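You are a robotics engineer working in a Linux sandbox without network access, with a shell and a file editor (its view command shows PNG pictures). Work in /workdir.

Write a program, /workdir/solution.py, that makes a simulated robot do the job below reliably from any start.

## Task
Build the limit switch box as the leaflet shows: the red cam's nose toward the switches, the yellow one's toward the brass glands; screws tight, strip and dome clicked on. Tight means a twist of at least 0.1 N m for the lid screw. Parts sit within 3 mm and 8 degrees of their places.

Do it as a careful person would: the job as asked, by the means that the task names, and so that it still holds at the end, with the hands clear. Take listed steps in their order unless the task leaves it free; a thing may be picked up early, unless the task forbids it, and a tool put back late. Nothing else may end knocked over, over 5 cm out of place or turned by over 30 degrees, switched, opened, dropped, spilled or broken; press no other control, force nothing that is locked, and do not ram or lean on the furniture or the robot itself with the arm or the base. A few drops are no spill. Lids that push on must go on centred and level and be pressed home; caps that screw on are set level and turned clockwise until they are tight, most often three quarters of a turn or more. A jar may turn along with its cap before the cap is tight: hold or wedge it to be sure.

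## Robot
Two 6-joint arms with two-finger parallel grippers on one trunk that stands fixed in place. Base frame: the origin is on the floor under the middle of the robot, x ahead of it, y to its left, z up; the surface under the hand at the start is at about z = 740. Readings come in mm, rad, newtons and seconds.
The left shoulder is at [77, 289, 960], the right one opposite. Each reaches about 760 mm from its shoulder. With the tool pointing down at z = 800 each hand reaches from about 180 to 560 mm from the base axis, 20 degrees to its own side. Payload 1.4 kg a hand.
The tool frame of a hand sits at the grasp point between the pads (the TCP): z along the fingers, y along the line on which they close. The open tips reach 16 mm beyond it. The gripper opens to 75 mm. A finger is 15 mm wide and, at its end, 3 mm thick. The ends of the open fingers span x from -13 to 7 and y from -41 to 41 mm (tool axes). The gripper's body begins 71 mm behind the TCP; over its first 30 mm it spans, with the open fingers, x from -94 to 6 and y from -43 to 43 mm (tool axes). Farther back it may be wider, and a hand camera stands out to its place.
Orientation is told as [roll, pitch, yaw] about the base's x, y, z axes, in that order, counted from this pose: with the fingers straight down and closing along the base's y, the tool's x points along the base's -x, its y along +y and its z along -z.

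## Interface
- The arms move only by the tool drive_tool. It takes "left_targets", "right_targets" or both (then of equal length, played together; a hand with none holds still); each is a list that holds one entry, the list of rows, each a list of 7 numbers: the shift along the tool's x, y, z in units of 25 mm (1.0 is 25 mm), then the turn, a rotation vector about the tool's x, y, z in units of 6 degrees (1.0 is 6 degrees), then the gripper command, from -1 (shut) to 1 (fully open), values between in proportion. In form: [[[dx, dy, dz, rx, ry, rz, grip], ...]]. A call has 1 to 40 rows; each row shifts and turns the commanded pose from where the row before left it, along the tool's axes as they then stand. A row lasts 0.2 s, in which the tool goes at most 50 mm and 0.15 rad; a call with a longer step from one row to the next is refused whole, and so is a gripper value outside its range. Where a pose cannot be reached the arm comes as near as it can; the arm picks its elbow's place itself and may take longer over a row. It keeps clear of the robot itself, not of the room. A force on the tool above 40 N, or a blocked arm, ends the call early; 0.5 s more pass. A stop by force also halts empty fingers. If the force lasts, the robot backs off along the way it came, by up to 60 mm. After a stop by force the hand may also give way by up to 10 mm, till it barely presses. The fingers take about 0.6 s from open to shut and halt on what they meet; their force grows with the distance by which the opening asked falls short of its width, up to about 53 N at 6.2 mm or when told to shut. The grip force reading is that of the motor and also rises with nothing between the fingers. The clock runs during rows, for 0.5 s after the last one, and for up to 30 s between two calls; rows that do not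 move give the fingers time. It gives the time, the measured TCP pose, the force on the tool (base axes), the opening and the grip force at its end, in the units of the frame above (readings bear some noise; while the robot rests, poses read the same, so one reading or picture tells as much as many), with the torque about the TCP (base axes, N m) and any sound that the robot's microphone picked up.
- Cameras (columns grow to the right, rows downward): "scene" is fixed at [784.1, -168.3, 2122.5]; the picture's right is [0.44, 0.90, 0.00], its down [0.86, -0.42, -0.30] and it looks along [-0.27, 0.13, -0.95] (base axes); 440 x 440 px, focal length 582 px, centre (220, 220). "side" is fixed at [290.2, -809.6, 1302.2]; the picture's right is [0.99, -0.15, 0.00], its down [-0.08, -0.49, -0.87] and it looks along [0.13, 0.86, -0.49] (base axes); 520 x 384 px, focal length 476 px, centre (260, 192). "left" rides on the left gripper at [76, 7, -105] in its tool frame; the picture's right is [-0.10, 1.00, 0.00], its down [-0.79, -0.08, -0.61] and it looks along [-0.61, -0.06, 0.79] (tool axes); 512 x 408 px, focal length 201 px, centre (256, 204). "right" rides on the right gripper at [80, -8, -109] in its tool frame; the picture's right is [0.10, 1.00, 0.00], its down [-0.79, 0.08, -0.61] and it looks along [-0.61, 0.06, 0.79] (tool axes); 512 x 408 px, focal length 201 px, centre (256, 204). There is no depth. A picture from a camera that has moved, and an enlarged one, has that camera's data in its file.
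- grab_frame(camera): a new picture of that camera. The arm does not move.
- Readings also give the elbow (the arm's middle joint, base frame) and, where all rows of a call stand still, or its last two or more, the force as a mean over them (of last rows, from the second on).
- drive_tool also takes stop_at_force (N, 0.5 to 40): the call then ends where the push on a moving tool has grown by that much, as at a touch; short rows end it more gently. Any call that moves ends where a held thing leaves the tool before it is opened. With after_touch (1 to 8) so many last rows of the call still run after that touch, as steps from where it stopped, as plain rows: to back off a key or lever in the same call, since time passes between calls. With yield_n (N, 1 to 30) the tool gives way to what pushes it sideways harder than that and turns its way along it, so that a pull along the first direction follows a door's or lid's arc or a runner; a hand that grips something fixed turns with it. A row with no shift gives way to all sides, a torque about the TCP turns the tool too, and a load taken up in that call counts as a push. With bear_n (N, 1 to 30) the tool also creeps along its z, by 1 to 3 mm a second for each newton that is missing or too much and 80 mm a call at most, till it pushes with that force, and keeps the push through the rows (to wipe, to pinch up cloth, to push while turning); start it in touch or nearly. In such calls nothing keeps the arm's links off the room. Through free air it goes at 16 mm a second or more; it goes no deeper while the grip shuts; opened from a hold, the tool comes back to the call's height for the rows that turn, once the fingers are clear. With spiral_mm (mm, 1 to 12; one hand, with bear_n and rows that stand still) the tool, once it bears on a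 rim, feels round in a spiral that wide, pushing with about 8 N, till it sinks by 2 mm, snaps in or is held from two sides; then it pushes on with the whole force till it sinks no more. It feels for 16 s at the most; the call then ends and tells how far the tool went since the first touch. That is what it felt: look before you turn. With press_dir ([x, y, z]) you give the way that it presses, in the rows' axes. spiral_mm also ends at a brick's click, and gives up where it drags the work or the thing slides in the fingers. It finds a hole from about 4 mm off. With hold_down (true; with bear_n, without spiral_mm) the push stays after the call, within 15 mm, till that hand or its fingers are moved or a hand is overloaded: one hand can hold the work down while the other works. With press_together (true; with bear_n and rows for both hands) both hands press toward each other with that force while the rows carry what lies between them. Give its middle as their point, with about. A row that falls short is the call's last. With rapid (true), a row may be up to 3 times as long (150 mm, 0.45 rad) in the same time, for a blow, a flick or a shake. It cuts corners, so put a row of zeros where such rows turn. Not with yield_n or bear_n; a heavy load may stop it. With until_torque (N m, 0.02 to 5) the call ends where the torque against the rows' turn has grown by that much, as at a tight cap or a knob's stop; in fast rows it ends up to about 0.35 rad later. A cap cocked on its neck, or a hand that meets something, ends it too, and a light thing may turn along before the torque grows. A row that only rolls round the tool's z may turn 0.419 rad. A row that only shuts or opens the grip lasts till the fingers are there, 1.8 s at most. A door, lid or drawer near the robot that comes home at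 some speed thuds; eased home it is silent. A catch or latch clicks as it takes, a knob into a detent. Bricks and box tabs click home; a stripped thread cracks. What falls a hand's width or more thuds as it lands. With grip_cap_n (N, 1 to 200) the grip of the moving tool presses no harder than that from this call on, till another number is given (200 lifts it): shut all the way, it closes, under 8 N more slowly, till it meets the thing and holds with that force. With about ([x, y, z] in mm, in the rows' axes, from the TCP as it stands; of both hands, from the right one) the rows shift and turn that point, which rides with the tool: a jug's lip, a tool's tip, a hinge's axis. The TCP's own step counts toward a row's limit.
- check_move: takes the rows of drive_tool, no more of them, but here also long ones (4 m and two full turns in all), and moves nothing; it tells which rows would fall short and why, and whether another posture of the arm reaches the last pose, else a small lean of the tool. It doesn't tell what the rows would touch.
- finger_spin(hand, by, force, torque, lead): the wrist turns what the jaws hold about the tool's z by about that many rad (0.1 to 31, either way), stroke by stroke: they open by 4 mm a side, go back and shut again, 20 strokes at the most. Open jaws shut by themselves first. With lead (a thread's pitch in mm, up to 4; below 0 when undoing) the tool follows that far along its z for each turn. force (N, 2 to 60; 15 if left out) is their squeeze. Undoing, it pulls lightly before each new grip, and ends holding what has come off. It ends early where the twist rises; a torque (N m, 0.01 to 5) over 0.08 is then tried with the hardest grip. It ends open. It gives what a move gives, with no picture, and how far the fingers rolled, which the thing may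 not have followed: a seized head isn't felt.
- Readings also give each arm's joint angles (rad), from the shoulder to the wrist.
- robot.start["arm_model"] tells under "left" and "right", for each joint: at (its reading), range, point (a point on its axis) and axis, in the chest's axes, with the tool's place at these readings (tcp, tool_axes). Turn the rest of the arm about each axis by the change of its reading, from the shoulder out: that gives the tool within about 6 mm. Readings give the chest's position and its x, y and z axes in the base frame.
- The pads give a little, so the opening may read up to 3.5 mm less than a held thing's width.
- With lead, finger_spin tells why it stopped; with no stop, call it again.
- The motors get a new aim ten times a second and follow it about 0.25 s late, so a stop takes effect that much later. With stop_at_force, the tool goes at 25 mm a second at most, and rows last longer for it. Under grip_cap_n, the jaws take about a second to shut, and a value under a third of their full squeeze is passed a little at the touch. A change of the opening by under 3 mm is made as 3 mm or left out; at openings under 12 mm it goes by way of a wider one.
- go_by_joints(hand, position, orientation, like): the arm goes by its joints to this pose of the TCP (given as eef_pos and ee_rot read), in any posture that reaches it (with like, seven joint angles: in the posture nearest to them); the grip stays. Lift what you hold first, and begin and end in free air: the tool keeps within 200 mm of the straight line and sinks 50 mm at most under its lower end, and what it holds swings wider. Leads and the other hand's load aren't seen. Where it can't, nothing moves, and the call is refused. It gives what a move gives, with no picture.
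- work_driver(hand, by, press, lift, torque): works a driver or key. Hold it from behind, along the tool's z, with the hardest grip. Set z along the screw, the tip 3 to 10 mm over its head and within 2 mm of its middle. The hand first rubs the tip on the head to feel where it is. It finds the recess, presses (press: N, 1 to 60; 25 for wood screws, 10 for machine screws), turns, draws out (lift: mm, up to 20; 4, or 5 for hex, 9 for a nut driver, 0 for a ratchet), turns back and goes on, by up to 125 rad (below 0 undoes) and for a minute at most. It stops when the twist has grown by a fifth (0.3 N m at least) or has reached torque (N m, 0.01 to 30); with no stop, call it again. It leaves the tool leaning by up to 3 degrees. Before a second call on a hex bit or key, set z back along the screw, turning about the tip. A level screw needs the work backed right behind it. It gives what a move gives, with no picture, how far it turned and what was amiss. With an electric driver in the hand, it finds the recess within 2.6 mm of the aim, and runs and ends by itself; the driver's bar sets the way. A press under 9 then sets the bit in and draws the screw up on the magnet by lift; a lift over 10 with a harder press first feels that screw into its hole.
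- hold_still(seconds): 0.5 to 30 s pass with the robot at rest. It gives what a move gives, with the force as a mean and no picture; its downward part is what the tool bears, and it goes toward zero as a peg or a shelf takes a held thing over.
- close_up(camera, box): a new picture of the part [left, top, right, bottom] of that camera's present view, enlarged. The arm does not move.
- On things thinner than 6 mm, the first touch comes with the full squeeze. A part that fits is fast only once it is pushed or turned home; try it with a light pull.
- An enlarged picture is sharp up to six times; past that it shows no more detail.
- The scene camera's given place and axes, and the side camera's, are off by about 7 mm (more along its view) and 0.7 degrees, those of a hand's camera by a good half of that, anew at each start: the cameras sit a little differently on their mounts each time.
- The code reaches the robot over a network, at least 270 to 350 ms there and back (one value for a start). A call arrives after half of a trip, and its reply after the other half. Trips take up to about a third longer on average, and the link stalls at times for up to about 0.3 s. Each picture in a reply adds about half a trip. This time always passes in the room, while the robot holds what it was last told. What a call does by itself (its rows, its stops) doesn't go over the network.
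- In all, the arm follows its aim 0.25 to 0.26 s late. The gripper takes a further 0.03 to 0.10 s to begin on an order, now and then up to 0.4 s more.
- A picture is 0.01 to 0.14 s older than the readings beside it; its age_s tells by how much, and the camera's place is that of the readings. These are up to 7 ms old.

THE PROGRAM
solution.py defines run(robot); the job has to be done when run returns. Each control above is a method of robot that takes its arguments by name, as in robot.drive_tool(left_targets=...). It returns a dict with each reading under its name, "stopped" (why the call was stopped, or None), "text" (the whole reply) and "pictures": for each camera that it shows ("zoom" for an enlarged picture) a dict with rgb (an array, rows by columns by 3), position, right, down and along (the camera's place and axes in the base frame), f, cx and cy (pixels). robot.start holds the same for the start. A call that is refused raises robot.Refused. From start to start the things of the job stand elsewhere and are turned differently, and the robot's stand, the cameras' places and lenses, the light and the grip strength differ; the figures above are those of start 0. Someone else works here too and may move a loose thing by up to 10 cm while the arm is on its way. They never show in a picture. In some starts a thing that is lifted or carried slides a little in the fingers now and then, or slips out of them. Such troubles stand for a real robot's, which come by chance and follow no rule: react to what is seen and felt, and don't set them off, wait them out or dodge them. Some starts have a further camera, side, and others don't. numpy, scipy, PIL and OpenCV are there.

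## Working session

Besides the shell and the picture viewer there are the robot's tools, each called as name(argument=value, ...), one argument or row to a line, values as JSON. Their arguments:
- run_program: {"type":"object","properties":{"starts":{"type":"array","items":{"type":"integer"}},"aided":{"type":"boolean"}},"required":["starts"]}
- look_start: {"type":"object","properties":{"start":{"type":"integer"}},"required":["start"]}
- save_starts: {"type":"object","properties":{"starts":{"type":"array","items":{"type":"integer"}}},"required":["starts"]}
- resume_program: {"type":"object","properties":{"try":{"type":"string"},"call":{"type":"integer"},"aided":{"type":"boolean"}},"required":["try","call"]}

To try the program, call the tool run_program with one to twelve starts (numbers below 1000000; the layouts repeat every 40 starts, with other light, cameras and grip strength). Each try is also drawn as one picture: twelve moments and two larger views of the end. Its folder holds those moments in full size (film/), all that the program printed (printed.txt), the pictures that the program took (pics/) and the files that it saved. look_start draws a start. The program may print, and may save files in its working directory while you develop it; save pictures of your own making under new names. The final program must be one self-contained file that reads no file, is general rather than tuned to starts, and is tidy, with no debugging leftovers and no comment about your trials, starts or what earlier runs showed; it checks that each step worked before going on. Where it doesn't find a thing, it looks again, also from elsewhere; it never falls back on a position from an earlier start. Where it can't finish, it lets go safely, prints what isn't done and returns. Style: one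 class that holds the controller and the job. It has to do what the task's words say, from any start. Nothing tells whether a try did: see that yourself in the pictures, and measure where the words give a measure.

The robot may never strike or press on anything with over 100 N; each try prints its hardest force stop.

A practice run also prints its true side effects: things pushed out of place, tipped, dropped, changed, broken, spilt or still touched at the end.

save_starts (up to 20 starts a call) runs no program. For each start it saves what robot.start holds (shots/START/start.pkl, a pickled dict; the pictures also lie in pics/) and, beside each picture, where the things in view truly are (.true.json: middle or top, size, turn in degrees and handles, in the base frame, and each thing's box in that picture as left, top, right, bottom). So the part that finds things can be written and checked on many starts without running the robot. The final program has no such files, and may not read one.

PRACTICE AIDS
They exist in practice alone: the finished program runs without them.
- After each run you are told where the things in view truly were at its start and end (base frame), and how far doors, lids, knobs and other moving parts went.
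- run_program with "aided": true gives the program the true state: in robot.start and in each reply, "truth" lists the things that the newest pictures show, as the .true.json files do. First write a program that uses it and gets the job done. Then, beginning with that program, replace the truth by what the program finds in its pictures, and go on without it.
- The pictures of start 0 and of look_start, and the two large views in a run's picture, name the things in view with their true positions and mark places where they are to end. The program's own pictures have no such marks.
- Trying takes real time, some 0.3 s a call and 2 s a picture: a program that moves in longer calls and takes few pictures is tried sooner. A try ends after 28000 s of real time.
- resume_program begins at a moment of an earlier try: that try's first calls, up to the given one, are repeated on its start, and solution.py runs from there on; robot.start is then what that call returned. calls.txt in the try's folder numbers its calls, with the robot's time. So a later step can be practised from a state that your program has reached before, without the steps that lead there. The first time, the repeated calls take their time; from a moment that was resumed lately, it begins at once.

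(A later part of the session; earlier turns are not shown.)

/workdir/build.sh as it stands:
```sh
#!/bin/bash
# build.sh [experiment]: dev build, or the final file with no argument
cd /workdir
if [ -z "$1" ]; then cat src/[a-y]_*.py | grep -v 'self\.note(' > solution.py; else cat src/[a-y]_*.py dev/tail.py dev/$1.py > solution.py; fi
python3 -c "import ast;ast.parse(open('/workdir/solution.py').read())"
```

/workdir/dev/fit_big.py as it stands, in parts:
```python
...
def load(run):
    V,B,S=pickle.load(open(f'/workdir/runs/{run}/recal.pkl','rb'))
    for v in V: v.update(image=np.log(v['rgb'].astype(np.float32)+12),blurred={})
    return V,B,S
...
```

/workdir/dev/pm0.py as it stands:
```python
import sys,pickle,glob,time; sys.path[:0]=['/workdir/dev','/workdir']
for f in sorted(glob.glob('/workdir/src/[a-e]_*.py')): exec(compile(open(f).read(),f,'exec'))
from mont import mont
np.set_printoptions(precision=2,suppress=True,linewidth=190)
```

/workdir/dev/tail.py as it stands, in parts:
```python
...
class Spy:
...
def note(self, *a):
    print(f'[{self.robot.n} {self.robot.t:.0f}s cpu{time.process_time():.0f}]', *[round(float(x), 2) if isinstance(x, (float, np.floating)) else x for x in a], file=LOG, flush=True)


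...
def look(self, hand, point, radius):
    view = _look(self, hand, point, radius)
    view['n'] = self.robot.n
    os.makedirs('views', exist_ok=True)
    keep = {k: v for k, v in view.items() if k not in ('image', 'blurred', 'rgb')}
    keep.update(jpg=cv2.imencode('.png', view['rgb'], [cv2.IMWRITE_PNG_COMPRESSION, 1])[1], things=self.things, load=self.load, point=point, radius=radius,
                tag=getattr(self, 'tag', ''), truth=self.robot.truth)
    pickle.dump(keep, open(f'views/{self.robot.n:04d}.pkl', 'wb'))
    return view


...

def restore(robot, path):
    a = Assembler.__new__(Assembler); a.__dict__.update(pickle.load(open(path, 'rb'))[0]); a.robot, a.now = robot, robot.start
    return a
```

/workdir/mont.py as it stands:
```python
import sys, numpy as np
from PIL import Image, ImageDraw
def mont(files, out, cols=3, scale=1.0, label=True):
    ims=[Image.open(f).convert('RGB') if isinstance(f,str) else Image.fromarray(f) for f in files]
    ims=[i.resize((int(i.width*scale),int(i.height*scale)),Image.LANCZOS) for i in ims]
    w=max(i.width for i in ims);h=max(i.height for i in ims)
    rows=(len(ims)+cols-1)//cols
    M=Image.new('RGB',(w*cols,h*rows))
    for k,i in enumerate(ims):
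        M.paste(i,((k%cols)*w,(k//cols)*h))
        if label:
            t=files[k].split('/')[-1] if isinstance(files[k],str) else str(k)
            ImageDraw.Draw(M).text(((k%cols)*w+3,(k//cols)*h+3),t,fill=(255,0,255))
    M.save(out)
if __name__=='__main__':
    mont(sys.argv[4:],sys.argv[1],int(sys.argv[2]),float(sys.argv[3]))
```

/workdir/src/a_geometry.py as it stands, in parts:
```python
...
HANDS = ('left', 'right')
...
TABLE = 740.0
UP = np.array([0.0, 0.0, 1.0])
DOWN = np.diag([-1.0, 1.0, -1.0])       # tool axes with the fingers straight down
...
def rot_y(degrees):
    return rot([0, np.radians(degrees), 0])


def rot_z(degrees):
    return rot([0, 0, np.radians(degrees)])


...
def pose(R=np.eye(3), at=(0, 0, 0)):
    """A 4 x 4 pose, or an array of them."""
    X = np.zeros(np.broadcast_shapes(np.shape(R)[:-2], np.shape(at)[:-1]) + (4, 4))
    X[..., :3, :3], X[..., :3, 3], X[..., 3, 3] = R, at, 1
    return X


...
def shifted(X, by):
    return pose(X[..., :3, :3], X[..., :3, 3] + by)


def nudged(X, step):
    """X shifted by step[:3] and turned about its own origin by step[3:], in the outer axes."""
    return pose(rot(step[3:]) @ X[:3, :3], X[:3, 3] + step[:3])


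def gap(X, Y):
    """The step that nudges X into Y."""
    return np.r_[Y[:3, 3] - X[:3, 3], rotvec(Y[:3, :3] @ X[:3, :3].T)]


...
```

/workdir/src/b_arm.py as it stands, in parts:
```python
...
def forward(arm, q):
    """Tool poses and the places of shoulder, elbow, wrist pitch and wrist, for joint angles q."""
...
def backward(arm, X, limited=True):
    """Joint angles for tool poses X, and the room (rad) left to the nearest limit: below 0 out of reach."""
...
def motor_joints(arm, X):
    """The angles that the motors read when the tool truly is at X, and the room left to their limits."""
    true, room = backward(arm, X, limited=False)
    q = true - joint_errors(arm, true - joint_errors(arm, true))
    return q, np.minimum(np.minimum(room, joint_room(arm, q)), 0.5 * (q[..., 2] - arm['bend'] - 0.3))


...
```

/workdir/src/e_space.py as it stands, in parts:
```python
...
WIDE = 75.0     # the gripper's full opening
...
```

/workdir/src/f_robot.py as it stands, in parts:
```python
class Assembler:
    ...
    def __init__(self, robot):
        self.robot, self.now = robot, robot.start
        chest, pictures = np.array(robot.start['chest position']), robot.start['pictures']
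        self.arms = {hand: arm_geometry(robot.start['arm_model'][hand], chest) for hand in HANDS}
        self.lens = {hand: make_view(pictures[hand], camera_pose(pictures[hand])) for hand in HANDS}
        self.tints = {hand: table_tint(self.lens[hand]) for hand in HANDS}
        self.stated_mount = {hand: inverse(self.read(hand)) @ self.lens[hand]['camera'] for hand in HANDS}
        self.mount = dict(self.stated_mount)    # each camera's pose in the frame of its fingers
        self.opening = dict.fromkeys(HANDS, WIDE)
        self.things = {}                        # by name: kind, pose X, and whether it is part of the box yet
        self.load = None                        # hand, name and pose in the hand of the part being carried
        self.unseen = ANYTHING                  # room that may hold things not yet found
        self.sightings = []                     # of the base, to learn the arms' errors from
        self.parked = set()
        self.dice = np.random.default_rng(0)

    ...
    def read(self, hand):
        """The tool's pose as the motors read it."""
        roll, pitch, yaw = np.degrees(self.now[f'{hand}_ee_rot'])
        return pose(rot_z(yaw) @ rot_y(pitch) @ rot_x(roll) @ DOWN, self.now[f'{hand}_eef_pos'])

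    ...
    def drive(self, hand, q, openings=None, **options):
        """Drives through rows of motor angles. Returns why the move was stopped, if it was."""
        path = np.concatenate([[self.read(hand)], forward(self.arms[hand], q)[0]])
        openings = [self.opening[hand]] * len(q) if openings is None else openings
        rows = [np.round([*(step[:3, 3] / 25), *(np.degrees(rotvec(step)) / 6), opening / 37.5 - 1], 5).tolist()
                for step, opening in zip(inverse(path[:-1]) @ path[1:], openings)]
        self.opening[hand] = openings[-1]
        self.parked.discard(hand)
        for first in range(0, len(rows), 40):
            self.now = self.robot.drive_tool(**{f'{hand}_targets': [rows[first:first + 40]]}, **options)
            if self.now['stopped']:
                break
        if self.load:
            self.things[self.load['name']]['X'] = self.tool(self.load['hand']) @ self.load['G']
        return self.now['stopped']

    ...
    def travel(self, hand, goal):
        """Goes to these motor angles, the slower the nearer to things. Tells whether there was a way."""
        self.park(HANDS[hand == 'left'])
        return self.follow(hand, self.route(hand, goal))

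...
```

```bash
cd /workdir/dev; export OMP_NUM_THREADS=1; cat > t_fr.py <<'E'
from pm0 import *
import pickle
np.set_printoptions(precision=1, suppress=True, linewidth=200)
q0=np.array([0.1, 0.3, 1.35, 1.2, 0.1, 0.1])
for s in (17,0,6,15,33,10):
    D,arms=pickle.load(open(f'/workdir/runs/014_start{s}/fr.pkl','rb'))
    for h in HANDS:
        d=[x for x in D if x['h']==h]; out=[]
        for tag in ('tri','back','degauss'):
            e=np.array([gap(x['C'],x['X'])[:3] for x in d if x['tag']==tag]); out+=[tag,e.mean(0),e.std(0)]
        print(s,h[0],*out,'F',np.std([x['f'] for x in d if x['tag']=='tri'],0))
D,arms=pickle.load(open(f'/workdir/runs/014_start17/fr.pkl','rb'))
d=[x for x in D if x['h']=='left']
for x in d[:40]: print(f"{x['tag']:8s}",round(x['t'],1),x['C'][:3,3]-d[0]['C'][:3,3],'err',gap(x['C'],x['X'])*[1,1,1,1000,1000,1000],x['f'],x['raw'])
E
python3 t_fr.py
```

```text
17 l tri [-0.2 -0.1 -0.5] [0.6 0.9 1.5] back [-0.6  0.9 -0.4] [1.1 1.1 1.7] degauss [-0.1 -0.1 -0.8] [0.3 0.3 0.6] F [1.8 0.6 1. ]
17 r tri [ 0.2 -0.2 -0.6] [0.5 0.7 1.4] back [ 1.1 -0.7  0.8] [0.8 0.9 1.6] degauss [ 0.2 -0.1  0.5] [0.4 0.3 0.6] F [1.7 0.6 1.2]
0 l tri [-0.3 -0.1 -0.2] [0.7 1.2 1.1] back [ 0.7  0.8 -0.1] [0.7 1.  1.8] degauss [ 0.1  0.4 -0.8] [0.3 0.2 0.9] F [2.1 0.5 1.3]
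0 r tri [ 0.1 -0.3  0.2] [0.6 1.  1.3] back [ 0.7 -0.8  1.2] [0.9 1.3 2. ] degauss [0.3 0.  0.5] [0.6 0.8 0.4] F [2.4 0.7 1.3]
6 l tri [ 0.7 -0.6 -0.4] [0.7 1.1 1.2] back [ 0.6  0.9 -0.3] [1.3 1.2 1.1] degauss [ 0.5 -0.  -0.8] [0.3 0.4 1.3] F [1.6 0.6 1.1]
6 r tri [ 0.1  0.2 -0.2] [0.4 0.6 1.1] back [-0.4  0.3  1.3] [0.6 0.6 1.8] degauss [0.1 0.6 1. ] [0.6 0.4 0.8] F [1.6 0.4 1.1]
15 l tri [ 0.2 -0.4 -0.1] [0.8 1.4 1.3] back [0.2 0.6 1.1] [1.1 1.  1.3] degauss [-0.  -0.4 -0.1] [0.4 0.8 1. ] F [2.2 0.5 1.2]
15 r tri [ 0.3 -0.4 -0.6] [0.6 1.  1.5] back [-0.9 -0.   0.7] [1.4 1.1 1.9] degauss [-0.2  0.5 -0.1] [0.4 0.4 0.6] F [1.8 0.5 1.3]
33 l tri [-0.5 -0.1 -0.6] [0.6 1.  1.1] back [-0.6  0.7  0.2] [0.7 0.8 1.4] degauss [-0.5  0.1 -1. ] [0.3 0.4 0.6] F [1.8 0.5 1. ]
33 r tri [ 0.1  0.2 -0.1] [0.5 0.4 1.2] back [-0.3 -0.3  0.5] [0.7 0.8 1.2] degauss [0.1 0.6 0.8] [0.3 0.3 0.1] F [2.2 0.6 1.3]
10 l tri [ 0.2 -0.1 -0.4] [0.6 1.  1.2] back [0.1 0.8 0.6] [1.  0.9 1.6] degauss [-0.   0.2 -1. ] [0.1 0.4 0.7] F [1.4 0.6 1. ]
10 r tri [-0.1  0.2 -0.2] [0.4 0.8 1.2] back [-0.1  0.4  0.6] [0.7 0.7 1.8] degauss [0.2 0.6 0.3] [0.4 0.5 0.5] F [2.1 0.6 1.4]
arrive   3.9 [0. 0. 0.] err [-0.3 -0.5  0.2 -8.   7.6  1.9] [-1.3, 0.3, -0.4] [-0.103, 0.307, 0.0, 1.339, 1.211, 1.665, 0.101]
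still    6.3 [0. 0. 0.] err [ 0.6 -0.2  0.3 -5.9  1.9  0.2] [0.4, 0.7, -0.1] [-0.103, 0.305, 0.0, 1.34, 1.206, 1.665, 0.099]
still    8.6 [0. 0. 0.] err [ 0.6 -0.2  0.3 -5.9  1.9  0.2] [1.0, -0.6, 0.3] [-0.103, 0.305, 0.0, 1.34, 1.206, 1.665, 0.099]
still    11.0 [0. 0. 0.] err [ 0.6 -0.2  0.3 -5.9  1.9  0.2] [0.6, 0.9, 0.7] [-0.103, 0.305, 0.0, 1.34, 1.206, 1.665, 0.099]
tri      12.0 [ -9.6   8.9 -10.1] err [  1.2  -1.1   4.3  -1.8 -14.   -4.5] [-1.1, 0.3, -1.0] [-0.115, 0.311, 0.0, 1.358, 1.225, 1.7, 0.129]
tri      13.0 [-8.3  7.8 -8.9] err [ 0.  -0.3  2.4 -1.6 -3.6 -0.9] [-1.1, 0.1, -0.8] [-0.115, 0.312, 0.0, 1.356, 1.227, 1.696, 0.127]
tri      14.1 [-7.1  6.7 -7.6] err [-0.5 -0.3  1.6  1.   1.2  3.9] [-1.0, 0.4, -0.4] [-0.112, 0.312, 0.0, 1.354, 1.227, 1.696, 0.127]
tri      15.1 [-5.9  5.6 -6.4] err [-0.2  0.2 -0.1 -0.8 -0.1  1.2] [0.4, 0.4, 0.0] [-0.112, 0.311, 0.0, 1.36, 1.215, 1.691, 0.122]
tri      16.2 [-4.7  4.5 -5.1] err [-0.2  0.9 -1.1 -0.4  1.1  4.2] [0.0, -0.5, 0.0] [-0.112, 0.309, 0.0, 1.36, 1.21, 1.686, 0.117]
tri      17.2 [-3.5  3.4 -3.9] err [-0.8  0.9 -1.6 -1.6  5.1  5. ] [0.5, -0.5, 0.4] [-0.11, 0.309, 0.0, 1.358, 1.21, 1.682, 0.113]
tri      18.3 [-2.3  2.2 -2.6] err [-1.1  1.2 -2.5 -1.8  9.4  7.1] [-0.4, -0.4, -1.7] [-0.108, 0.309, 0.0, 1.354, 1.21, 1.679, 0.112]
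tri      19.4 [-1.2  1.1 -1.3] err [-0.5  1.  -1.8  0.9  4.1  1.4] [-0.8, 1.5, 0.3] [-0.105, 0.304, 0.0, 1.356, 1.201, 1.676, 0.103]
tri      20.4 [0. 0. 0.] err [-1.3  0.4 -1.9  0.8  7.4  4.5] [0.2, -0.5, 0.0] [-0.101, 0.302, 0.0, 1.354, 1.201, 1.672, 0.101]
tri      21.5 [ 1.2 -1.1  1.3] err [-1.7  0.8 -2.3 -0.5 11.5  6.3] [-0.5, 0.1, 1.0] [-0.101, 0.302, 0.0, 1.351, 1.201, 1.669, 0.101]
tri      22.5 [ 2.3 -2.3  2.6] err [-0.3  0.8 -2.2 -0.   1.7  1.8] [0.5, 0.1, 0.4] [-0.098, 0.297, 0.0, 1.353, 1.187, 1.663, 0.091]
tri      23.6 [ 3.5 -3.4  4. ] err [-0.5  0.6 -1.9 -0.9  3.   3.6] [-1.1, 0.2, 0.0] [-0.096, 0.295, 0.0, 1.351, 1.187, 1.66, 0.089]
tri      24.6 [ 4.6 -4.5  5.3] err [-0.9  0.8 -2.2 -1.2  6.4  6.7] [-0.6, 1.0, -0.6] [-0.094, 0.293, 0.0, 1.349, 1.185, 1.656, 0.089]
tri      25.9 [ 5.7 -5.7  6.7] err [ 0.   0.8 -0.7  0.9  2.1  7.1] [2.5, 0.6, 1.1] [-0.093, 0.293, 0.0, 1.339, 1.185, 1.653, 0.086]
tri      27.0 [ 6.8 -6.9  8. ] err [ 0.4  0.8 -2.1 -1.4  5.2  9.5] [0.6, -0.1, -0.3] [-0.091, 0.293, 0.0, 1.339, 1.18, 1.648, 0.082]
tri      28.0 [ 8.  -8.   9.4] err [-0.5  0.7 -2.9 -3.5  7.4  3.9] [-0.2, -0.5, -0.3] [-0.089, 0.291, 0.0, 1.339, 1.178, 1.641, 0.073]
tri      29.1 [ 9.1 -9.2 10.8] err [ 0.6  0.6 -0.4 -0.7 -2.8  5.3] [0.4, -0.1, -0.1] [-0.086, 0.284, 0.0, 1.337, 1.169, 1.639, 0.072]
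tri      30.2 [ 8.  -8.   9.4] err [-0.2  0.3  0.   0.5  0.9 -0.1] [-0.9, -0.4, -0.7] [-0.086, 0.288, 0.0, 1.333, 1.18, 1.644, 0.072]
tri      31.4 [ 6.8 -6.9  8. ] err [-0.4  0.4 -1.6 -4.4  0.6  1.2] [-3.7, 0.4, -2.3] [-0.091, 0.286, 0.0, 1.346, 1.176, 1.644, 0.077]
tri      32.4 [ 5.7 -5.7  6.7] err [-0.3 -0.6 -0.4  1.7 -2.8  0.1] [-0.4, 0.3, 0.3] [-0.087, 0.286, 0.0, 1.347, 1.178, 1.653, 0.082]
tri      33.5 [ 4.6 -4.5  5.3] err [-1.  -1.1 -0.1 -3.6 -1.2 -1.6] [-0.7, -0.9, 0.5] [-0.091, 0.286, 0.0, 1.351, 1.183, 1.651, 0.084]
tri      34.8 [ 3.5 -3.4  4. ] err [-0.1 -1.2  1.3 -2.2 -0.3 -4.1] [2.9, 0.5, 1.7] [-0.093, 0.293, 0.0, 1.339, 1.194, 1.656, 0.086]
tri      35.8 [ 2.3 -2.3  2.6] err [-0.7 -0.8 -1.   2.2  0.1 -2.6] [2.7, 1.2, 0.8] [-0.094, 0.293, 0.0, 1.354, 1.189, 1.665, 0.091]
tri      36.8 [ 1.2 -1.1  1.3] err [-0.1 -0.9 -0.2 -2.  -5.1 -4.2] [2.6, -1.2, 1.6] [-0.098, 0.293, 0.0, 1.354, 1.19, 1.663, 0.094]
tri      38.1 [0. 0. 0.] err [-0.1 -0.8  1.3 -1.9  1.7 -5.6] [-0.5, -0.4, 0.7] [-0.099, 0.3, 0.0, 1.344, 1.206, 1.669, 0.096]
tri      39.2 [-1.2  1.1 -1.3] err [ 0.5 -1.9  0.3  2.4 -2.8 -5.5] [-1.2, 0.1, -0.4] [-0.096, 0.302, 0.0, 1.353, 1.201, 1.676, 0.103]
tri      40.2 [-2.3  2.2 -2.6] err [ 0.2 -1.3  0.6 -3.  -3.1 -5.1] [1.0, 0.5, 1.3] [-0.101, 0.302, 0.0, 1.353, 1.206, 1.674, 0.105]
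tri      41.3 [-3.5  3.4 -3.9] err [-0.5 -0.4  0.1 -1.8  2.  -0.3] [-2.8, -0.6, -2.2] [-0.106, 0.307, 0.0, 1.354, 1.211, 1.681, 0.112]
tri      42.3 [-4.7  4.5 -5.1] err [ 0.1 -1.3 -0.5 -3.  -4.6 -3.9] [3.7, 0.2, 0.9] [-0.106, 0.305, 0.0, 1.365, 1.204, 1.682, 0.115]
tri      43.4 [-5.9  5.6 -6.4] err [ 0.4 -0.6  0.  -1.7 -0.4 -0.1] [-3.9, -1.2, -1.8] [-0.11, 0.312, 0.0, 1.358, 1.215, 1.688, 0.119]
tri      44.5 [-7.1  6.7 -7.6] err [ 0.6 -0.4 -0.3 -1.3  2.7 -1.6] [-2.4, -0.7, -1.2] [-0.11, 0.316, 0.0, 1.356, 1.22, 1.695, 0.122]
tri      45.7 [-8.3  7.8 -8.9] err [ 0.7 -1.1 -0.7 -4.  -2.1 -3.4] [-2.6, -0.4, -1.9] [-0.113, 0.316, 0.0, 1.365, 1.218, 1.693, 0.126]
tri      46.8 [ -9.6   8.9 -10.1] err [ 0.3 -1.1 -0.6 -1.5 -3.6 -5.7] [0.6, -0.5, 0.4] [-0.113, 0.312, 0.0, 1.374, 1.216, 1.7, 0.129]
still2   49.1 [ -9.6   8.9 -10.1] err [ 0.3 -1.1 -0.6 -1.5 -3.6 -5.7] [0.9, 0.2, 0.1] [-0.113, 0.312, 0.0, 1.372, 1.216, 1.7, 0.129]
still2   51.5 [ -9.6   8.9 -10.1] err [ 0.3 -1.1 -0.6 -1.5 -3.6 -5.7] [0.6, 0.1, -0.1] [-0.113, 0.312, 0.0, 1.372, 1.216, 1.7, 0.129]
still2   53.8 [ -9.6   8.9 -10.1] err [ 0.3 -1.1 -0.6 -1.5 -3.6 -5.7] [0.6, -0.4, -0.1] [-0.113, 0.312, 0.0, 1.372, 1.216, 1.7, 0.129]
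```

```bash
cd /workdir; python3 - <<'E'
import re
p='src/f_robot.py'; s=open(p).read()
s=s.replace("""        self.opening = dict.fromkeys(HANDS, WIDE)
""","""        self.aim = {hand: self.read(hand) for hand in HANDS}    # what the motors were last told
        self.opening = dict.fromkeys(HANDS, WIDE)
""")
s=s.replace("""        path = np.concatenate([[self.read(hand)], forward(self.arms[hand], q)[0]])""","""        path = np.concatenate([[self.aim[hand]], forward(self.arms[hand], q)[0]])""")
s=s.replace("""                break
        if self.load:
            self.things""","""                break
        self.aim[hand] = self.read(hand) if self.now['stopped'] else path[-1]
        if self.load:
            self.things""")
open(p,'w').write(s)
p='dev/tail.py'; s=open(p).read()
s=s.replace("""tag=getattr(self, 'tag', ''), truth=self.robot.truth)""","""tag=getattr(self, 'tag', ''), truth=self.robot.truth,
                state={k: v for k, v in self.__dict__.items() if k not in ('robot', 'now', 'lens', 'sightings')})""")
s=s.replace("""a.robot, a.now = robot, robot.start
    return a""","""a.robot, a.now = robot, robot.start
    if not hasattr(a, 'aim'): a.aim = {h: a.read(h) for h in HANDS}
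    if view: a.__dict__.update(pickle.load(open(view, 'rb'))['state'])
    return a""").replace("def restore(robot, path):","def restore(robot, path, view=None):")
open(p,'w').write(s)
E
cat > dev/exp5.py <<'E'


def run(robot):
    robot = Spy(robot); a = restore(robot, '/workdir/runs/012_start17/state_survey.pkl'); D = []; h = 'left'; arm = a.arms[h]

    def go(Xs, tag, **k):
        a.drive(h, backward(arm, np.array(Xs))[0], **k); rec(tag)

    def rec(tag):
        D.append(dict(tag=tag, t=a.now['time'], raw=a.now[h + '_joint angles'], f=a.now[h + '_ft_force'], mf=a.now.get(h + '_mean force'), m=a.now[h + '_wrist_torque'], X=a.read(h), C=a.aim[h], text=a.now['text']))
    try:
        for pi, (R, at) in enumerate([(DOWN, (370, 430)), (rot_y(-35) @ rot_z(90) @ rot_y(0) @ DOWN, (450, 450))]):
            X = pose(R, [*at, TABLE + 60])
            assert a.travel(h, motor_joints(arm, X)[0]); a.opening[h] = 0
            X = a.aim[h]; go([X] * 5, 'shut')
            if pi == 0:
              for name, rows in dict(
                circle=[(2 * 0.85 ** i * np.cos(i * 1.57), 2 * 0.85 ** i * np.sin(i * 1.57), 0) for i in range(10)],
                alt=[np.array([3, 3, 4]) * (-0.75) ** i for i in range(8)],
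                alt2=[np.array([2.5, 2.5, 3.5]) * (-0.7) ** (i // 2) for i in range(8)],
                big=[np.array([5, 5, 7]) * (-0.8) ** i for i in range(12)]).items():
                for k in range(6):
                    go([nudged(X, a.dice.uniform(-1, 1, 6) * [8, 8, 8, .02, .02, .02])] * 2 + [X] * 2 + [shifted(X, r) for r in rows] + [X], name)
            Z = shifted(X, -38 * UP); go([shifted(X, -k * UP) for k in (10, 20, 30, 38)], 'near')
            for d in range(3, 40, 3):
                go([shifted(Z, -d * UP)] * 3, f'press{pi}')
                if abs(a.now[h + '_ft_force'][2]) > 25: break
            P = a.aim[h]
            for step in [(4, 0, 0), (-4, 0, 0), (0, 4, 0), (0, -4, 0)]:
                go([shifted(P, step)] * 3, f'side{pi}')
            go([shifted(Z, 3 * UP)] * 3, 'free')
            go([a.aim[h]] * 8, f'bear{pi}', bear_n=20, press_dir=(a.aim[h][:3, :3].T @ -UP).tolist())
            a.now = robot.hold_still(seconds=1); rec('after')
            go([shifted(a.aim[h], 10 * UP)] * 3, 'up10'); go([shifted(a.aim[h], 20 * UP)] * 3, 'up20')
            a.aim[h] = a.read(h); Y = a.aim[h]
            go([shifted(Y, -k * UP) for k in range(3, 70, 3)], 'stop', stop_at_force=8)
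            a.now = robot.hold_still(seconds=1); rec('after')
            go([shifted(a.aim[h], 10 * UP)] * 3, 'up10'); go([shifted(a.aim[h], 40 * UP)] * 3, 'up40'); a.aim[h] = a.read(h)
    except Exception:
        a.note(traceback.format_exc()); print('FAILED')
    pickle.dump((D, a.arms), open('fr.pkl', 'wb'))
E
./build.sh exp5
```

```text
(no output)
```

resume_program(
  try="012_start17",
  call=165,
)

```text
start 17: the program ran to its end; ended at 584 s after 83 calls; force stops 0; side effects: none; picture: runs/015_start17/film.png
truly, at the start (base frame, mm): switch box base middle [361.0, -59.0, 796.0], turned -90.0 degrees; micro switch middle [361.0, 192.0, 756.0], turned -90.0 degrees; micro switch middle [382.0, 122.0, 753.0], turned -77.0 degrees; switch spacer middle [268.0, 19.0, 743.0], turned -84.0 degrees; red cam middle [240.0, 257.0, 748.0], turned 65.0 degrees; yellow cam middle [490.0, 276.0, 750.0], turned 104.0 degrees; switch box lid middle [466.0, -313.0, 777.0], turned -22.0 degrees; beacon drum middle [524.0, -143.0, 752.0], turned -148.0 degrees; terminal strip middle [412.0, -192.0, 748.0], turned -120.0 degrees; lid screw middle [438.0, -12.0, 744.0], turned 139.0 degrees; lid screw middle [479.0, -201.0, 744.0], turned 94.0 degrees; clear dome middle [246.0, -365.0, 755.0], turned 134.0 degrees; electric cross screwdriver middle [535.0, 163.0, 899.0], turned -91.0 degrees; way bar (green end pushed in: it drives in; red: o middle [531.0, 163.0, 848.0], slid to 5.0 (shut -5.0, open 5.0); electric cross screwdriver shaft middle [536.0, 163.0, 795.0], turned to 0.0 degrees (shut 0.0, open 360.0); leaflet middle [727.0, -102.0, 873.0], turned -102.0 degrees
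truly, at the end (base frame, mm): switch box base middle [361.0, -59.0, 796.0], turned -90.0 degrees; micro switch middle [361.0, 192.0, 756.0], turned -90.0 degrees; micro switch middle [382.0, 122.0, 753.0], turned -77.0 degrees; switch spacer middle [268.0, 19.0, 743.0], turned -84.0 degrees; red cam middle [240.0, 257.0, 748.0], turned 65.0 degrees; yellow cam middle [490.0, 276.0, 750.0], turned 104.0 degrees; switch box lid middle [466.0, -313.0, 777.0], turned -22.0 degrees; beacon drum middle [524.0, -143.0, 752.0], turned -148.0 degrees; terminal strip middle [412.0, -192.0, 748.0], turned -120.0 degrees; lid screw middle [438.0, -12.0, 744.0], turned 139.0 degrees; lid screw middle [479.0, -201.0, 744.0], turned 94.0 degrees; clear dome middle [246.0, -365.0, 755.0], turned 134.0 degrees; electric cross screwdriver middle [535.0, 163.0, 899.0], turned -91.0 degrees; push-in fitting middle [759.0, 434.0, 758.0], turned -66.0 degrees; parts bin middle [776.0, 408.0, 782.0], turned -91.0 degrees
truly, parts that move: way bar (green end pushed in: it drives in; red: o slides from -5 (shut) to 5 (open) mm: 5 at the start, 5 to 5 on the way, 5 at the end; electric cross screwdriver shaft turns from 0 (shut) to 360 (open) degrees: 0 at the start, 0 to 0 on the way, 0 at the end
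```

```bash
cd /workdir/dev; export OMP_NUM_THREADS=1; cat ../runs/015_start17/log.txt | cut -c1-260; cat > t_fr2.py <<'E'
from pm0 import *
import pickle
np.set_printoptions(precision=1, suppress=True, linewidth=200)
D,arms=pickle.load(open(f'/workdir/runs/015_start17/fr.pkl','rb'))
for tag in ('circle','alt','alt2','big'):
    e=np.array([gap(x['C'],x['X'])*[1,1,1,1000,1000,1000] for x in D if x['tag']==tag]); print(tag,e.mean(0),e.std(0))
for x in D:
    if x['tag'] not in ('circle','alt','alt2','big'): print(f"{x['tag']:7s}",round(x['t'],1),x['X'][:3,3],'err',gap(x['C'],x['X'])*[1,1,1,1000,1000,1000],x['mf'] or x['f'],x['m'])
E
python3 t_fr2.py
```

```text
   [47] drive_tool {'bear_n': 20, 'press_dir': [-0.06477832893689876, 0.029290160329085945, 0.99746972616117]} None 
   [48] hold_still {'seconds': 1} None 
   [51] drive_tool {'stop_at_force': 8} stopped in row 7 (left hand): the force on the tool changed by as much as was asked; the commanded pose now lies on the row's line, as far along as the tool got stopped in row 7 (left hand): the force on the tool changed
   [52] hold_still {'seconds': 1} None 
   [76] drive_tool {'bear_n': 20, 'press_dir': [-0.05641794678683473, 0.5264324784789985, 0.8483430089785715]} None 
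   [77] hold_still {'seconds': 1} None 
   [80] drive_tool {'stop_at_force': 8} stopped in row 6 (left hand): the force on the tool changed by as much as was asked; the commanded pose now lies on the row's line, as far along as the tool got stopped in row 6 (left hand): the force on the tool changed
   [81] hold_still {'seconds': 1} None 
circle [-2.3 -1.9  0.4 -1.6  3.5  1.2] [0.4 0.3 0.4 0.4 2.2 2.1]
alt [-1.6 -1.9  1.7 -2.9  1.8  0.8] [0.3 0.4 0.7 2.7 2.9 0.8]
alt2 [-2.2 -1.3  0.8 -1.9  4.3  0.4] [0.4 0.5 0.7 1.  2.5 1.6]
big [-2.1 -0.9  1.4 -1.9  2.8  1.8] [0.5 0.4 0.3 1.7 1.8 1.6]
shut    399.1 [352.  422.9 805.6] err [-1.7  0.1  1.7  0.4 -0.8  3.8] [0.02, 0.41, 0.05] [-0.03, -0.01, 0.0]
near    491.2 [353.3 422.3 770.8] err [-0.4 -0.5  4.9 -0.5 -3.8  0.8] [-0.5, -0.3, 0.3] [0.0, 0.01, 0.0]
press0  492.7 [353.5 422.8 767.5] err [-0.2  0.   4.6 -0.5 -3.8  0.8] [-0.25, -0.16, 0.96] [0.0, -0.01, 0.0]
press0  494.2 [354.  423.  764.2] err [ 0.3  0.2  4.3 -0.5 -3.8  0.8] [-0.05, -0.2, 0.67] [0.01, -0.02, 0.01]
press0  495.6 [353.6 422.9 762.1] err [-0.1  0.1  5.2 -0.5 -3.8  0.8] [-0.25, 0.02, 0.33] [0.0, 0.02, -0.01]
press0  497.1 [353.5 422.7 758.1] err [-0.2 -0.1  4.2 -0.6 -2.8  0.8] [-0.29, -0.12, 0.45] [0.02, 0.0, -0.01]
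press0  498.5 [353.8 422.7 756.6] err [ 0.1 -0.1  5.7  0.5 -3.8  0.8] [-0.39, 0.39, 2.58] [0.0, -0.02, 0.0]
press0  500.0 [353.9 422.7 756.5] err [ 0.2 -0.1  8.6  0.5 -3.8  0.8] [-0.44, -0.03, 3.9] [0.01, -0.02, 0.01]
press0  501.4 [353.9 422.8 756.5] err [ 0.2  0.  11.6  0.5 -3.8  0.8] [-0.53, -0.14, 5.57] [0.0, -0.01, -0.04]
press0  502.9 [353.9 422.8 756.4] err [ 0.2  0.  14.5  0.5 -3.8  0.8] [-0.74, -0.47, 7.19] [0.0, 0.0, -0.02]
press0  504.3 [353.9 422.8 756.4] err [ 0.2  0.  17.5  0.5 -3.8  0.8] [-0.86, -0.77, 9.38] [0.02, 0.0, -0.06]
press0  505.8 [353.9 422.9 756.3] err [ 0.2  0.1 20.4  1.5 -3.8  0.7] [-1.48, -1.06, 11.94] [0.05, -0.03, -0.03]
press0  507.3 [354.  423.  756.4] err [ 0.3  0.2 23.5 -0.7  1.2  0.8] [-1.84, -1.68, 13.28] [0.07, 0.01, 0.01]
press0  508.7 [353.9 423.  756.3] err [ 0.2  0.2 26.4 -0.7  1.2  0.8] [-0.76, -1.04, 15.13] [-0.01, -0.01, -0.03]
press0  510.2 [353.9 423.  756.3] err [ 0.2  0.2 29.4 -0.7  1.2  0.8] [-1.15, -1.19, 16.65] [0.04, -0.02, -0.08]
side0   511.6 [354.6 423.  756.5] err [-3.1  0.2 29.6 -4.1 17.1 -0.9] [-2.77, -1.64, 15.65] [0.02, -0.24, -0.04]
side0   513.1 [353.6 423.7 756.1] err [ 3.9  0.9 29.2  3.5 -3.7  3.6] [1.66, -0.95, 17.87] [0.0, 0.02, 0.02]
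side0   514.6 [353.9 424.  756.3] err [ 0.2 -2.8 29.4 -0.9  7.2  3.8] [-1.23, -2.24, 16.22] [0.03, -0.04, 0.0]
side0   516.0 [354.4 422.3 756.4] err [ 0.7  3.5 29.5  6.2  5.4  0.4] [0.67, 0.24, 16.14] [-0.03, -0.02, -0.07]
free    517.5 [348.2 421.7 769.2] err [-5.5 -1.1  0.3  1.  13.2  0.7] [1.33, -0.05, -0.62] [0.01, 0.02, -0.02]
bear0   519.9 [352.7 423.9 756.1] err [ -1.    1.1 -12.8   6.3   0.4   0.4] [-0.94, -0.78, 9.25] [-0.01, 0.0, -0.02]
after   521.8 [352.8 423.7 756.2] err [ -0.9   0.9 -12.7   6.3   0.4   0.4] [-2.09, -1.79, 16.29] [0.04, -0.03, -0.03]
up10    523.2 [353.  423.4 756.4] err [ -0.7   0.6 -22.5   6.3   0.4   0.4] [0.6, -0.23, 10.64] [0.02, 0.0, -0.01]
up20    524.7 [350.3 422.5 758. ] err [ -3.4  -0.3 -40.9   3.1   8.3   0.6] [1.76, 0.84, -0.84] [0.06, 0.03, 0.01]
stop    526.8 [350.1 423.4 757.5] err [0. 0. 0. 0. 0. 0.] [0.0, -0.3, 0.5] [0.01, 0.02, 0.01]
after   528.7 [350.7 422.8 757.6] err [ 0.6 -0.6  0.1 -1.9 -2.1  0.1] [0.15, 0.16, 0.13] [0.0, 0.04, -0.01]
up10    530.1 [350.1 422.3 764.2] err [-0.  -1.1 -3.3  0.1 -3.  -2. ] [0.21, 0.31, -0.93] [0.02, 0.03, 0.04]
up40    531.6 [350.9 422.9 805.1] err [ 0.8 -0.5 -2.4  0.1 -5.  -0. ] [0.5, 0.41, -0.67] [0.04, 0.04, 0.0]
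shut    541.6 [438.7 442.1 799.4] err [-0.  -0.5  4.   2.5 -2.6 -5. ] [-0.23, 0.1, 0.66] [-0.01, 0.01, 0.0]
near    543.2 [438.4 441.9 760.5] err [-0.3 -0.7  3.1 -0.5 -2.6 -3. ] [0.3, -0.4, 0.8] [-0.02, 0.03, 0.02]
press1  544.7 [438.9 442.1 757.9] err [ 0.2 -0.5  3.5  0.5 -4.6 -4.9] [-0.41, 0.0, 1.12] [-0.02, 0.01, -0.01]
press1  546.2 [437.9 442.6 754.1] err [-0.8  0.   2.7 -0.5 -1.6 -1.1] [0.0, -0.31, 0.49] [0.0, 0.02, 0.05]
press1  547.6 [438.  442.7 751.4] err [-0.7  0.1  3.  -0.5 -1.6 -1.1] [0.0, -0.44, 0.86] [0.0, -0.01, -0.01]
press1  549.0 [438.  442.2 748.2] err [-0.7 -0.4  2.8 -0.5 -1.6 -3.1] [-1.07, -0.46, 0.86] [-0.02, 0.01, 0.0]
press1  550.5 [438.  442.2 745.4] err [-0.7 -0.4  3.  -0.5 -1.6 -3.1] [-0.49, -0.15, 1.01] [0.05, 0.01, 0.02]
press1  551.9 [438.1 441.9 744.8] err [-0.6 -0.7  5.4 -2.5 -1.7 -3.1] [-2.46, -0.56, 2.9] [0.02, 0.01, 0.01]
press1  553.4 [438.3 441.6 744.7] err [-0.4 -1.   8.3 -8.4 -6.8 -4.8] [-3.94, -0.36, 5.33] [0.08, 0.0, 0.04]
press1  554.8 [438.4 441.7 744.5] err [ -0.3  -0.9  11.1 -11.3 -10.8  -4.5] [-5.29, -0.66, 7.31] [0.08, -0.02, 0.05]
press1  556.3 [438.4 442.  744.3] err [ -0.3  -0.6  13.9 -20.2 -18.   -6. ] [-7.92, -0.58, 9.93] [0.1, -0.01, 0.06]
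press1  557.8 [438.1 442.6 744.1] err [ -0.6   0.   16.7 -30.  -26.1  -7.4] [-7.79, -0.29, 10.99] [0.08, -0.03, 0.06]
press1  559.2 [438.2 442.6 743.9] err [ -0.5   0.   19.5 -30.  -28.1  -7.2] [-10.63, -0.15, 13.82] [0.16, -0.05, 0.1]
press1  560.7 [438.2 442.8 743.7] err [ -0.5   0.2  22.3 -36.9 -33.3  -5.7] [-11.96, -0.21, 15.64] [0.18, -0.04, 0.11]
press1  562.1 [438.3 443.  743.6] err [ -0.4   0.4  25.2 -43.8 -40.3  -7.1] [-14.16, -0.07, 17.64] [0.23, -0.06, 0.12]
side1   563.6 [438.6 443.  743.6] err [ -4.1   0.4  25.2 -48.8 -35.5  -4.4] [-16.2, 0.0, 19.53] [0.23, -0.05, 0.14]
side1   565.0 [438.  443.1 743.1] err [  3.3   0.5  24.7 -43.5 -56.3  -7.8] [-9.2, 0.32, 14.32] [0.11, -0.04, 0.06]
side1   566.5 [438.4 443.6 743.5] err [ -0.3  -3.   25.1 -66.7 -51.6  -9.6] [-13.78, -0.97, 16.94] [0.17, -0.09, 0.12]
side1   568.0 [438.9 442.9 743.2] err [  0.2   4.3  24.8 -54.4 -52.6  -0.8] [-13.23, 2.81, 16.23] [0.14, -0.06, 0.11]
free    569.4 [435.5 442.  759.9] err [ -3.2  -0.6  -0.5 -22.6  -0.2   3.8] [-0.4, 0.25, -1.19] [-0.04, -0.02, -0.03]
bear1   571.9 [438.4 443.4 743.6] err [ -0.3   0.8 -16.8 -50.7 -42.5  -5.8] [-7.55, -0.7, 9.59] [0.17, -0.08, 0.12]
after   573.7 [438.4 443.4 743.6] err [ -0.3   0.8 -16.8 -50.7 -42.5  -5.8] [-14.06, 0.17, 17.75] [0.2, -0.03, 0.1]
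up10    575.2 [438.3 443.3 744. ] err [ -0.4   0.7 -26.4 -50.7 -40.5  -3.9] [-6.08, 1.29, 8.17] [0.04, -0.03, 0.02]
up20    576.6 [437.9 440.7 749.5] err [ -0.8  -1.9 -40.9 -16.5  -4.   -3. ] [0.94, 0.51, -1.63] [-0.03, -0.02, -0.01]
stop    578.7 [438.7 441.4 744.8] err [0. 0. 0. 0. 0. 0.] [0.8, -0.6, 1.2] [0.02, 0.01, -0.04]
after   580.5 [438.6 441.4 744.8] err [-0.1  0.   0.   0.  -0.  -2. ] [0.22, 0.02, 0.65] [-0.02, 0.0, 0.0]
up10    582.0 [438.6 441.6 752.9] err [-0.1  0.2 -1.9  6.9  5.1 -0.3] [0.17, 0.14, -0.69] [-0.03, -0.02, 0.02]
up40    583.4 [439.5 441.5 794.8] err [ 0.8  0.1  0.   9.9  4.2 -0.3] [-0.21, -0.24, -1.05] [0.0, -0.02, -0.03]
```

```bash
cd /workdir/dev; export OMP_NUM_THREADS=1; cat > t_fr3.py <<'E'
from pm0 import *
import pickle
np.set_printoptions(precision=2, suppress=True, linewidth=200)
D,arms=pickle.load(open(f'/workdir/runs/015_start17/fr.pkl','rb')); arm=arms['left']
def jac(q): 
    X=forward(arm,q)[0]; return np.array([gap(X,forward(arm,q+1e-5*e)[0])/1e-5 for e in np.eye(6)]).T
R=[]
for x in D:
    if x['tag'][:-1] in('press','side'):
        q=backward(arm,x['X'])[0]; dq=backward(arm,x['C'])[0]-q; w=np.r_[x['mf'],1000*np.array(x['m'])]
        tau=-jac(q).T@w/1000; R.append((int(x['tag'][-1]),dq,tau)); print(x['tag'],1000*dq,tau)
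g=np.array([r[0] for r in R]); dq=np.array([r[1] for r in R]); tau=np.array([r[2] for r in R])
for j in range(6):
    A=np.c_[dq[:,j],g==0,g==1]; k=np.linalg.lstsq(A,tau[:,j],rcond=None)[0]; print(j,k,np.std(A@k-tau[:,j]))
E
python3 t_fr3.py
```

```text
press0 [-1.08 14.66 -2.02 -9.23  1.81  0.36] [ 0.02  0.24  0.02 -0.11  0.   -0.01]
press0 [-1.12 12.48  0.46 -9.52  1.81  0.4 ] [ 0.04  0.2   0.06 -0.04  0.02 -0.02]
press0 [ -1.24  16.    -1.41 -11.18   1.8    0.52] [-0.03  0.03 -0.07 -0.09 -0.03  0.01]
press0 [-0.69 13.28 -1.9  -8.91  1.52 -0.05] [ 0.01  0.08 -0.06 -0.09 -0.02  0.  ]
press0 [ -0.12  17.42  -1.43 -12.25   0.93  -0.6 ] [-0.16  0.74  0.26 -0.18 -0.11  0.02]
press0 [ -0.03  24.71   0.21 -21.17   0.94  -0.69] [-0.06  1.1   0.35 -0.3  -0.07 -0.02]
press0 [ -0.28  32.49   1.44 -30.2    0.92  -0.44] [ 0.02  1.56  0.51 -0.44 -0.08  0.03]
press0 [ -0.28  40.19   2.31 -38.76   0.92  -0.44] [ 0.07  1.97  0.58 -0.62 -0.06 -0.01]
press0 [ -0.28  48.21   3.09 -47.56   0.92  -0.44] [ 0.18  2.58  0.78 -0.79 -0.07  0.01]
press0 [ -0.11  56.19   3.47 -55.59  -0.02  -0.61] [ 0.16  3.25  0.88 -1.06 -0.11 -0.03]
press0 [ -0.41  59.87  11.39 -72.58   0.26  -0.42] [ 0.26  3.51  0.78 -1.31 -0.08 -0.1 ]
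press0 [ -0.51  68.11  11.22 -80.65   0.26  -0.32] [ 0.24  4.3   1.51 -1.14 -0.06 -0.03]
press0 [ -0.51  76.41  11.46 -89.19   0.26  -0.32] [ 0.29  4.69  1.57 -1.3  -0.13  0.01]
side0 [  -2.31   71.55   14.84 -103.85   -2.28    3.07] [ 0.18  4.26  0.93 -1.5  -0.04 -0.04]
side0 [  1.8   71.11  23.85 -90.23  -1.57  -5.51] [ 0.46  5.56  2.79 -0.76  0.   -0.09]
side0 [  7.45  74.27  13.   -94.2   -0.88 -11.39] [ 0.51  4.5   1.33 -1.39  0.05 -0.12]
side0 [ -4.89  70.94  21.96 -95.85  -7.95   3.95] [ 0.08  4.97  2.37 -0.78 -0.19  0.07]
press1 [-0.08 11.04 -1.97 -6.16  4.1   3.76] [-0.05  0.33  0.08  0.    0.09 -0.01]
press1 [-2.06 10.06 -3.56 -6.2   2.59  2.37] [ 0.07  0.13  0.02 -0.01  0.05 -0.05]
press1 [-2.14 10.82 -3.04 -7.5   2.63  2.44] [ 0.18  0.28  0.09  0.03  0.14 -0.01]
press1 [-1.21 10.36 -3.5  -6.91  3.1   3.46] [ 0.02  0.06 -0.32 -0.19  0.1   0.01]
press1 [-1.21 11.08 -3.65 -7.48  3.1   3.46] [-0.03  0.29  0.02 -0.    0.03  0.  ]
press1 [ -1.    18.95  -3.68 -16.08   4.53   2.47] [-0.15  0.58 -0.39 -0.25  0.18  0.03]
press1 [ -3.27  26.48  -4.54 -21.8   13.22   2.58] [-0.46  1.28 -0.31 -0.24  0.24  0.03]
press1 [ -5.16  34.88  -6.56 -26.21  18.14   1.92] [-0.55  1.76 -0.43 -0.33  0.39  0.03]
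press1 [-10.55  40.58  -6.74 -31.17  31.36   3.07] [-0.96  2.28 -0.78 -0.54  0.48  0.06]
press1 [-17.6   45.97  -7.48 -35.38  46.51   5.03] [-1.06  2.74 -0.45 -0.39  0.58  0.02]
press1 [-17.85  55.71 -10.08 -40.7   47.53   4.56] [-1.56  3.37 -0.76 -0.56  0.62  0.07]
press1 [-21.45  62.93 -11.94 -45.03  56.17   2.48] [-1.74  3.8  -0.86 -0.63  0.73  0.07]
press1 [-25.65  69.57 -13.42 -48.57  67.32   3.08] [-2.12  4.22 -1.13 -0.75  0.79  0.12]
side1 [-31.66  74.24 -22.64 -51.56  70.08   5.69] [-2.46  4.57 -1.43 -0.96  0.85  0.13]
side1 [-23.44  60.41 -10.55 -27.18  74.57  -3.02] [-1.5   3.82 -0.1  -0.2   0.78 -0.01]
side1 [-27.22  62.26 -16.76 -39.56  91.78  -4.75] [-1.73  3.91 -1.36 -0.85  1.01  0.09]
side1 [-39.26  59.47  -7.12 -40.08  84.64   2.15] [-3.06  4.17 -0.45 -0.39  0.42  0.06]
0 [75.31  0.15  0.01] 0.1785745074872102
1 [74.22 -0.79 -0.69] 0.26565484632024855
2 [87.57  0.28  0.2 ] 0.2570399212356339
3 [13.62 -0.   -0.  ] 0.17726574208940232
4 [ 8.88 -0.06  0.11] 0.10028764147440272
5 [ 6.71 -0.01  0.02] 0.04277480376076477
```

```bash
cd /workdir/dev; export OMP_NUM_THREADS=1; cat pm0.py fake.py t_plan.py; python3 - <<'E'
import json
t=json.load(open('/workdir/shots/0/pics/000_scene.true.json')); print(type(t)); print(json.dumps(t)[:700])
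E
```

```text
import sys,pickle,glob,time; sys.path[:0]=['/workdir/dev','/workdir']
for f in sorted(glob.glob('/workdir/src/[a-e]_*.py')): exec(compile(open(f).read(),f,'exec'))
from mont import mont
np.set_printoptions(precision=2,suppress=True,linewidth=190)
# offline stand-in for the robot: moves only
from pm0 import *
for f in sorted(glob.glob('/workdir/src/[f-y]_*.py'))[:1]: pass
exec(compile(''.join(open(f).read() for f in sorted(glob.glob('/workdir/src/[f-y]_*.py'))),'cls','exec'))
from scipy.spatial.transform import Rotation as Rot
class Fake:
    Refused=ValueError
    def __init__(s,k):
        s.start=pickle.load(open(f'/workdir/shots/{k}/start.pkl','rb')); s.now=dict(s.start); s.rows=0; s.calls=0
    def drive_tool(s,**k):
        s.now=dict(s.now); s.calls+=1
        for h in HANDS:
            if h+'_targets' in k:
                X=pose(Rot.from_euler('xyz',s.now[h+'_ee_rot']).as_matrix()@DOWN,s.now[h+'_eef_pos'])
                for r in k[h+'_targets'][0]:
                    assert np.linalg.norm(r[:3])<=2 and np.linalg.norm(r[3:6])*6<=8.59 or (np.linalg.norm(r[:5])<1e-6 and abs(r[5])<4),r
                    X=X@pose(rot(np.radians(r[3:6])*6),np.array(r[:3])*25); s.rows+=1
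                s.now[h+'_eef_pos']=X[:3,3]; s.now[h+'_ee_rot']=Rot.from_matrix(X[:3,:3]@DOWN).as_euler('xyz'); s.now[h+'_grip_width']=(r[6]+1)*37.5
        return s.now
Assembler.note=lambda s,*a: None
import sys; sys.path.insert(0,'/workdir/dev')
from pm import *
from fake import Assembler, Fake
for run in sys.argv[1:]:
    s=int(run[9:]); a=Assembler(Fake(s%40)); S=state(run,'survey'); a.__dict__.update(S); out=''
    for n in STEPS:
        if n not in a.things: continue
        out+=f' |{n}:'; t0=time.time()
        for k in range(4):
            try: p=a.plan(n)
            except RuntimeError as e: out+=' NONE'; break
            if 'seat' in p: T=p['seat']@p['tool']; out+=f" {p['hand'][0]} {p['cost']:.1f} w{p['width']:.0f} t{angle(T[:3,2],-UP)*np.sign(T[2,0]):.0f}"; break
            out+=f" {p['hand'][0]}-put({p['cost']:.0f})"; Y=p['put']; K=KINDS[STEPS[n]['kind']]
            R=min((swing(Y[:3,:3]@tw[:3,:3]@r[2],UP) for r in K['rests'] for tw in K['twins']),key=lambda R:np.linalg.norm(rotvec(R)))
            a.things[n]['X']=pose(R@Y[:3,:3],Y[:3,3])
        if time.time()-t0>4: out+=f' {time.time()-t0:.0f}s'
        a.things[n]['X']=a.things['base']['X']@STEPS[n]['seat']
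    print(s,out)
<class 'dict'>
{"time_s": 0.0, "things": [{"name": "switch box base", "centre": [465.0, 75.0, 796.0], "size": [175.0, 93.0, 113.0], "yaw": -60.0, "tilt": 0, "foot_top_z": [740.0, 853.0], "box": [227, 197, 284, 265]}, {"name": "micro switch", "centre": [381.0, 270.0, 756.0], "size": [28.0, 28.0, 10.0], "yaw": -91.0, "tilt": 14, "foot_top_z": [748.0, 765.0], "box": [304, 162, 316, 175]}, {"name": "micro switch", "centre": [452.0, 239.0, 753.0], "size": [28.0, 28.0, 10.0], "yaw": -91.0, "tilt": 0, "foot_top_z": [748.0, 758.0], "box": [307, 192, 319, 205]}, {"name": "switch spacer", "centre": [305.0, 108.0, 743.0], "size": [12.0, 28.0, 6.0], "yaw": -127.0, "tilt": 0, "foot_top_z": [740.0, 746.0]}, {"name": "re
```

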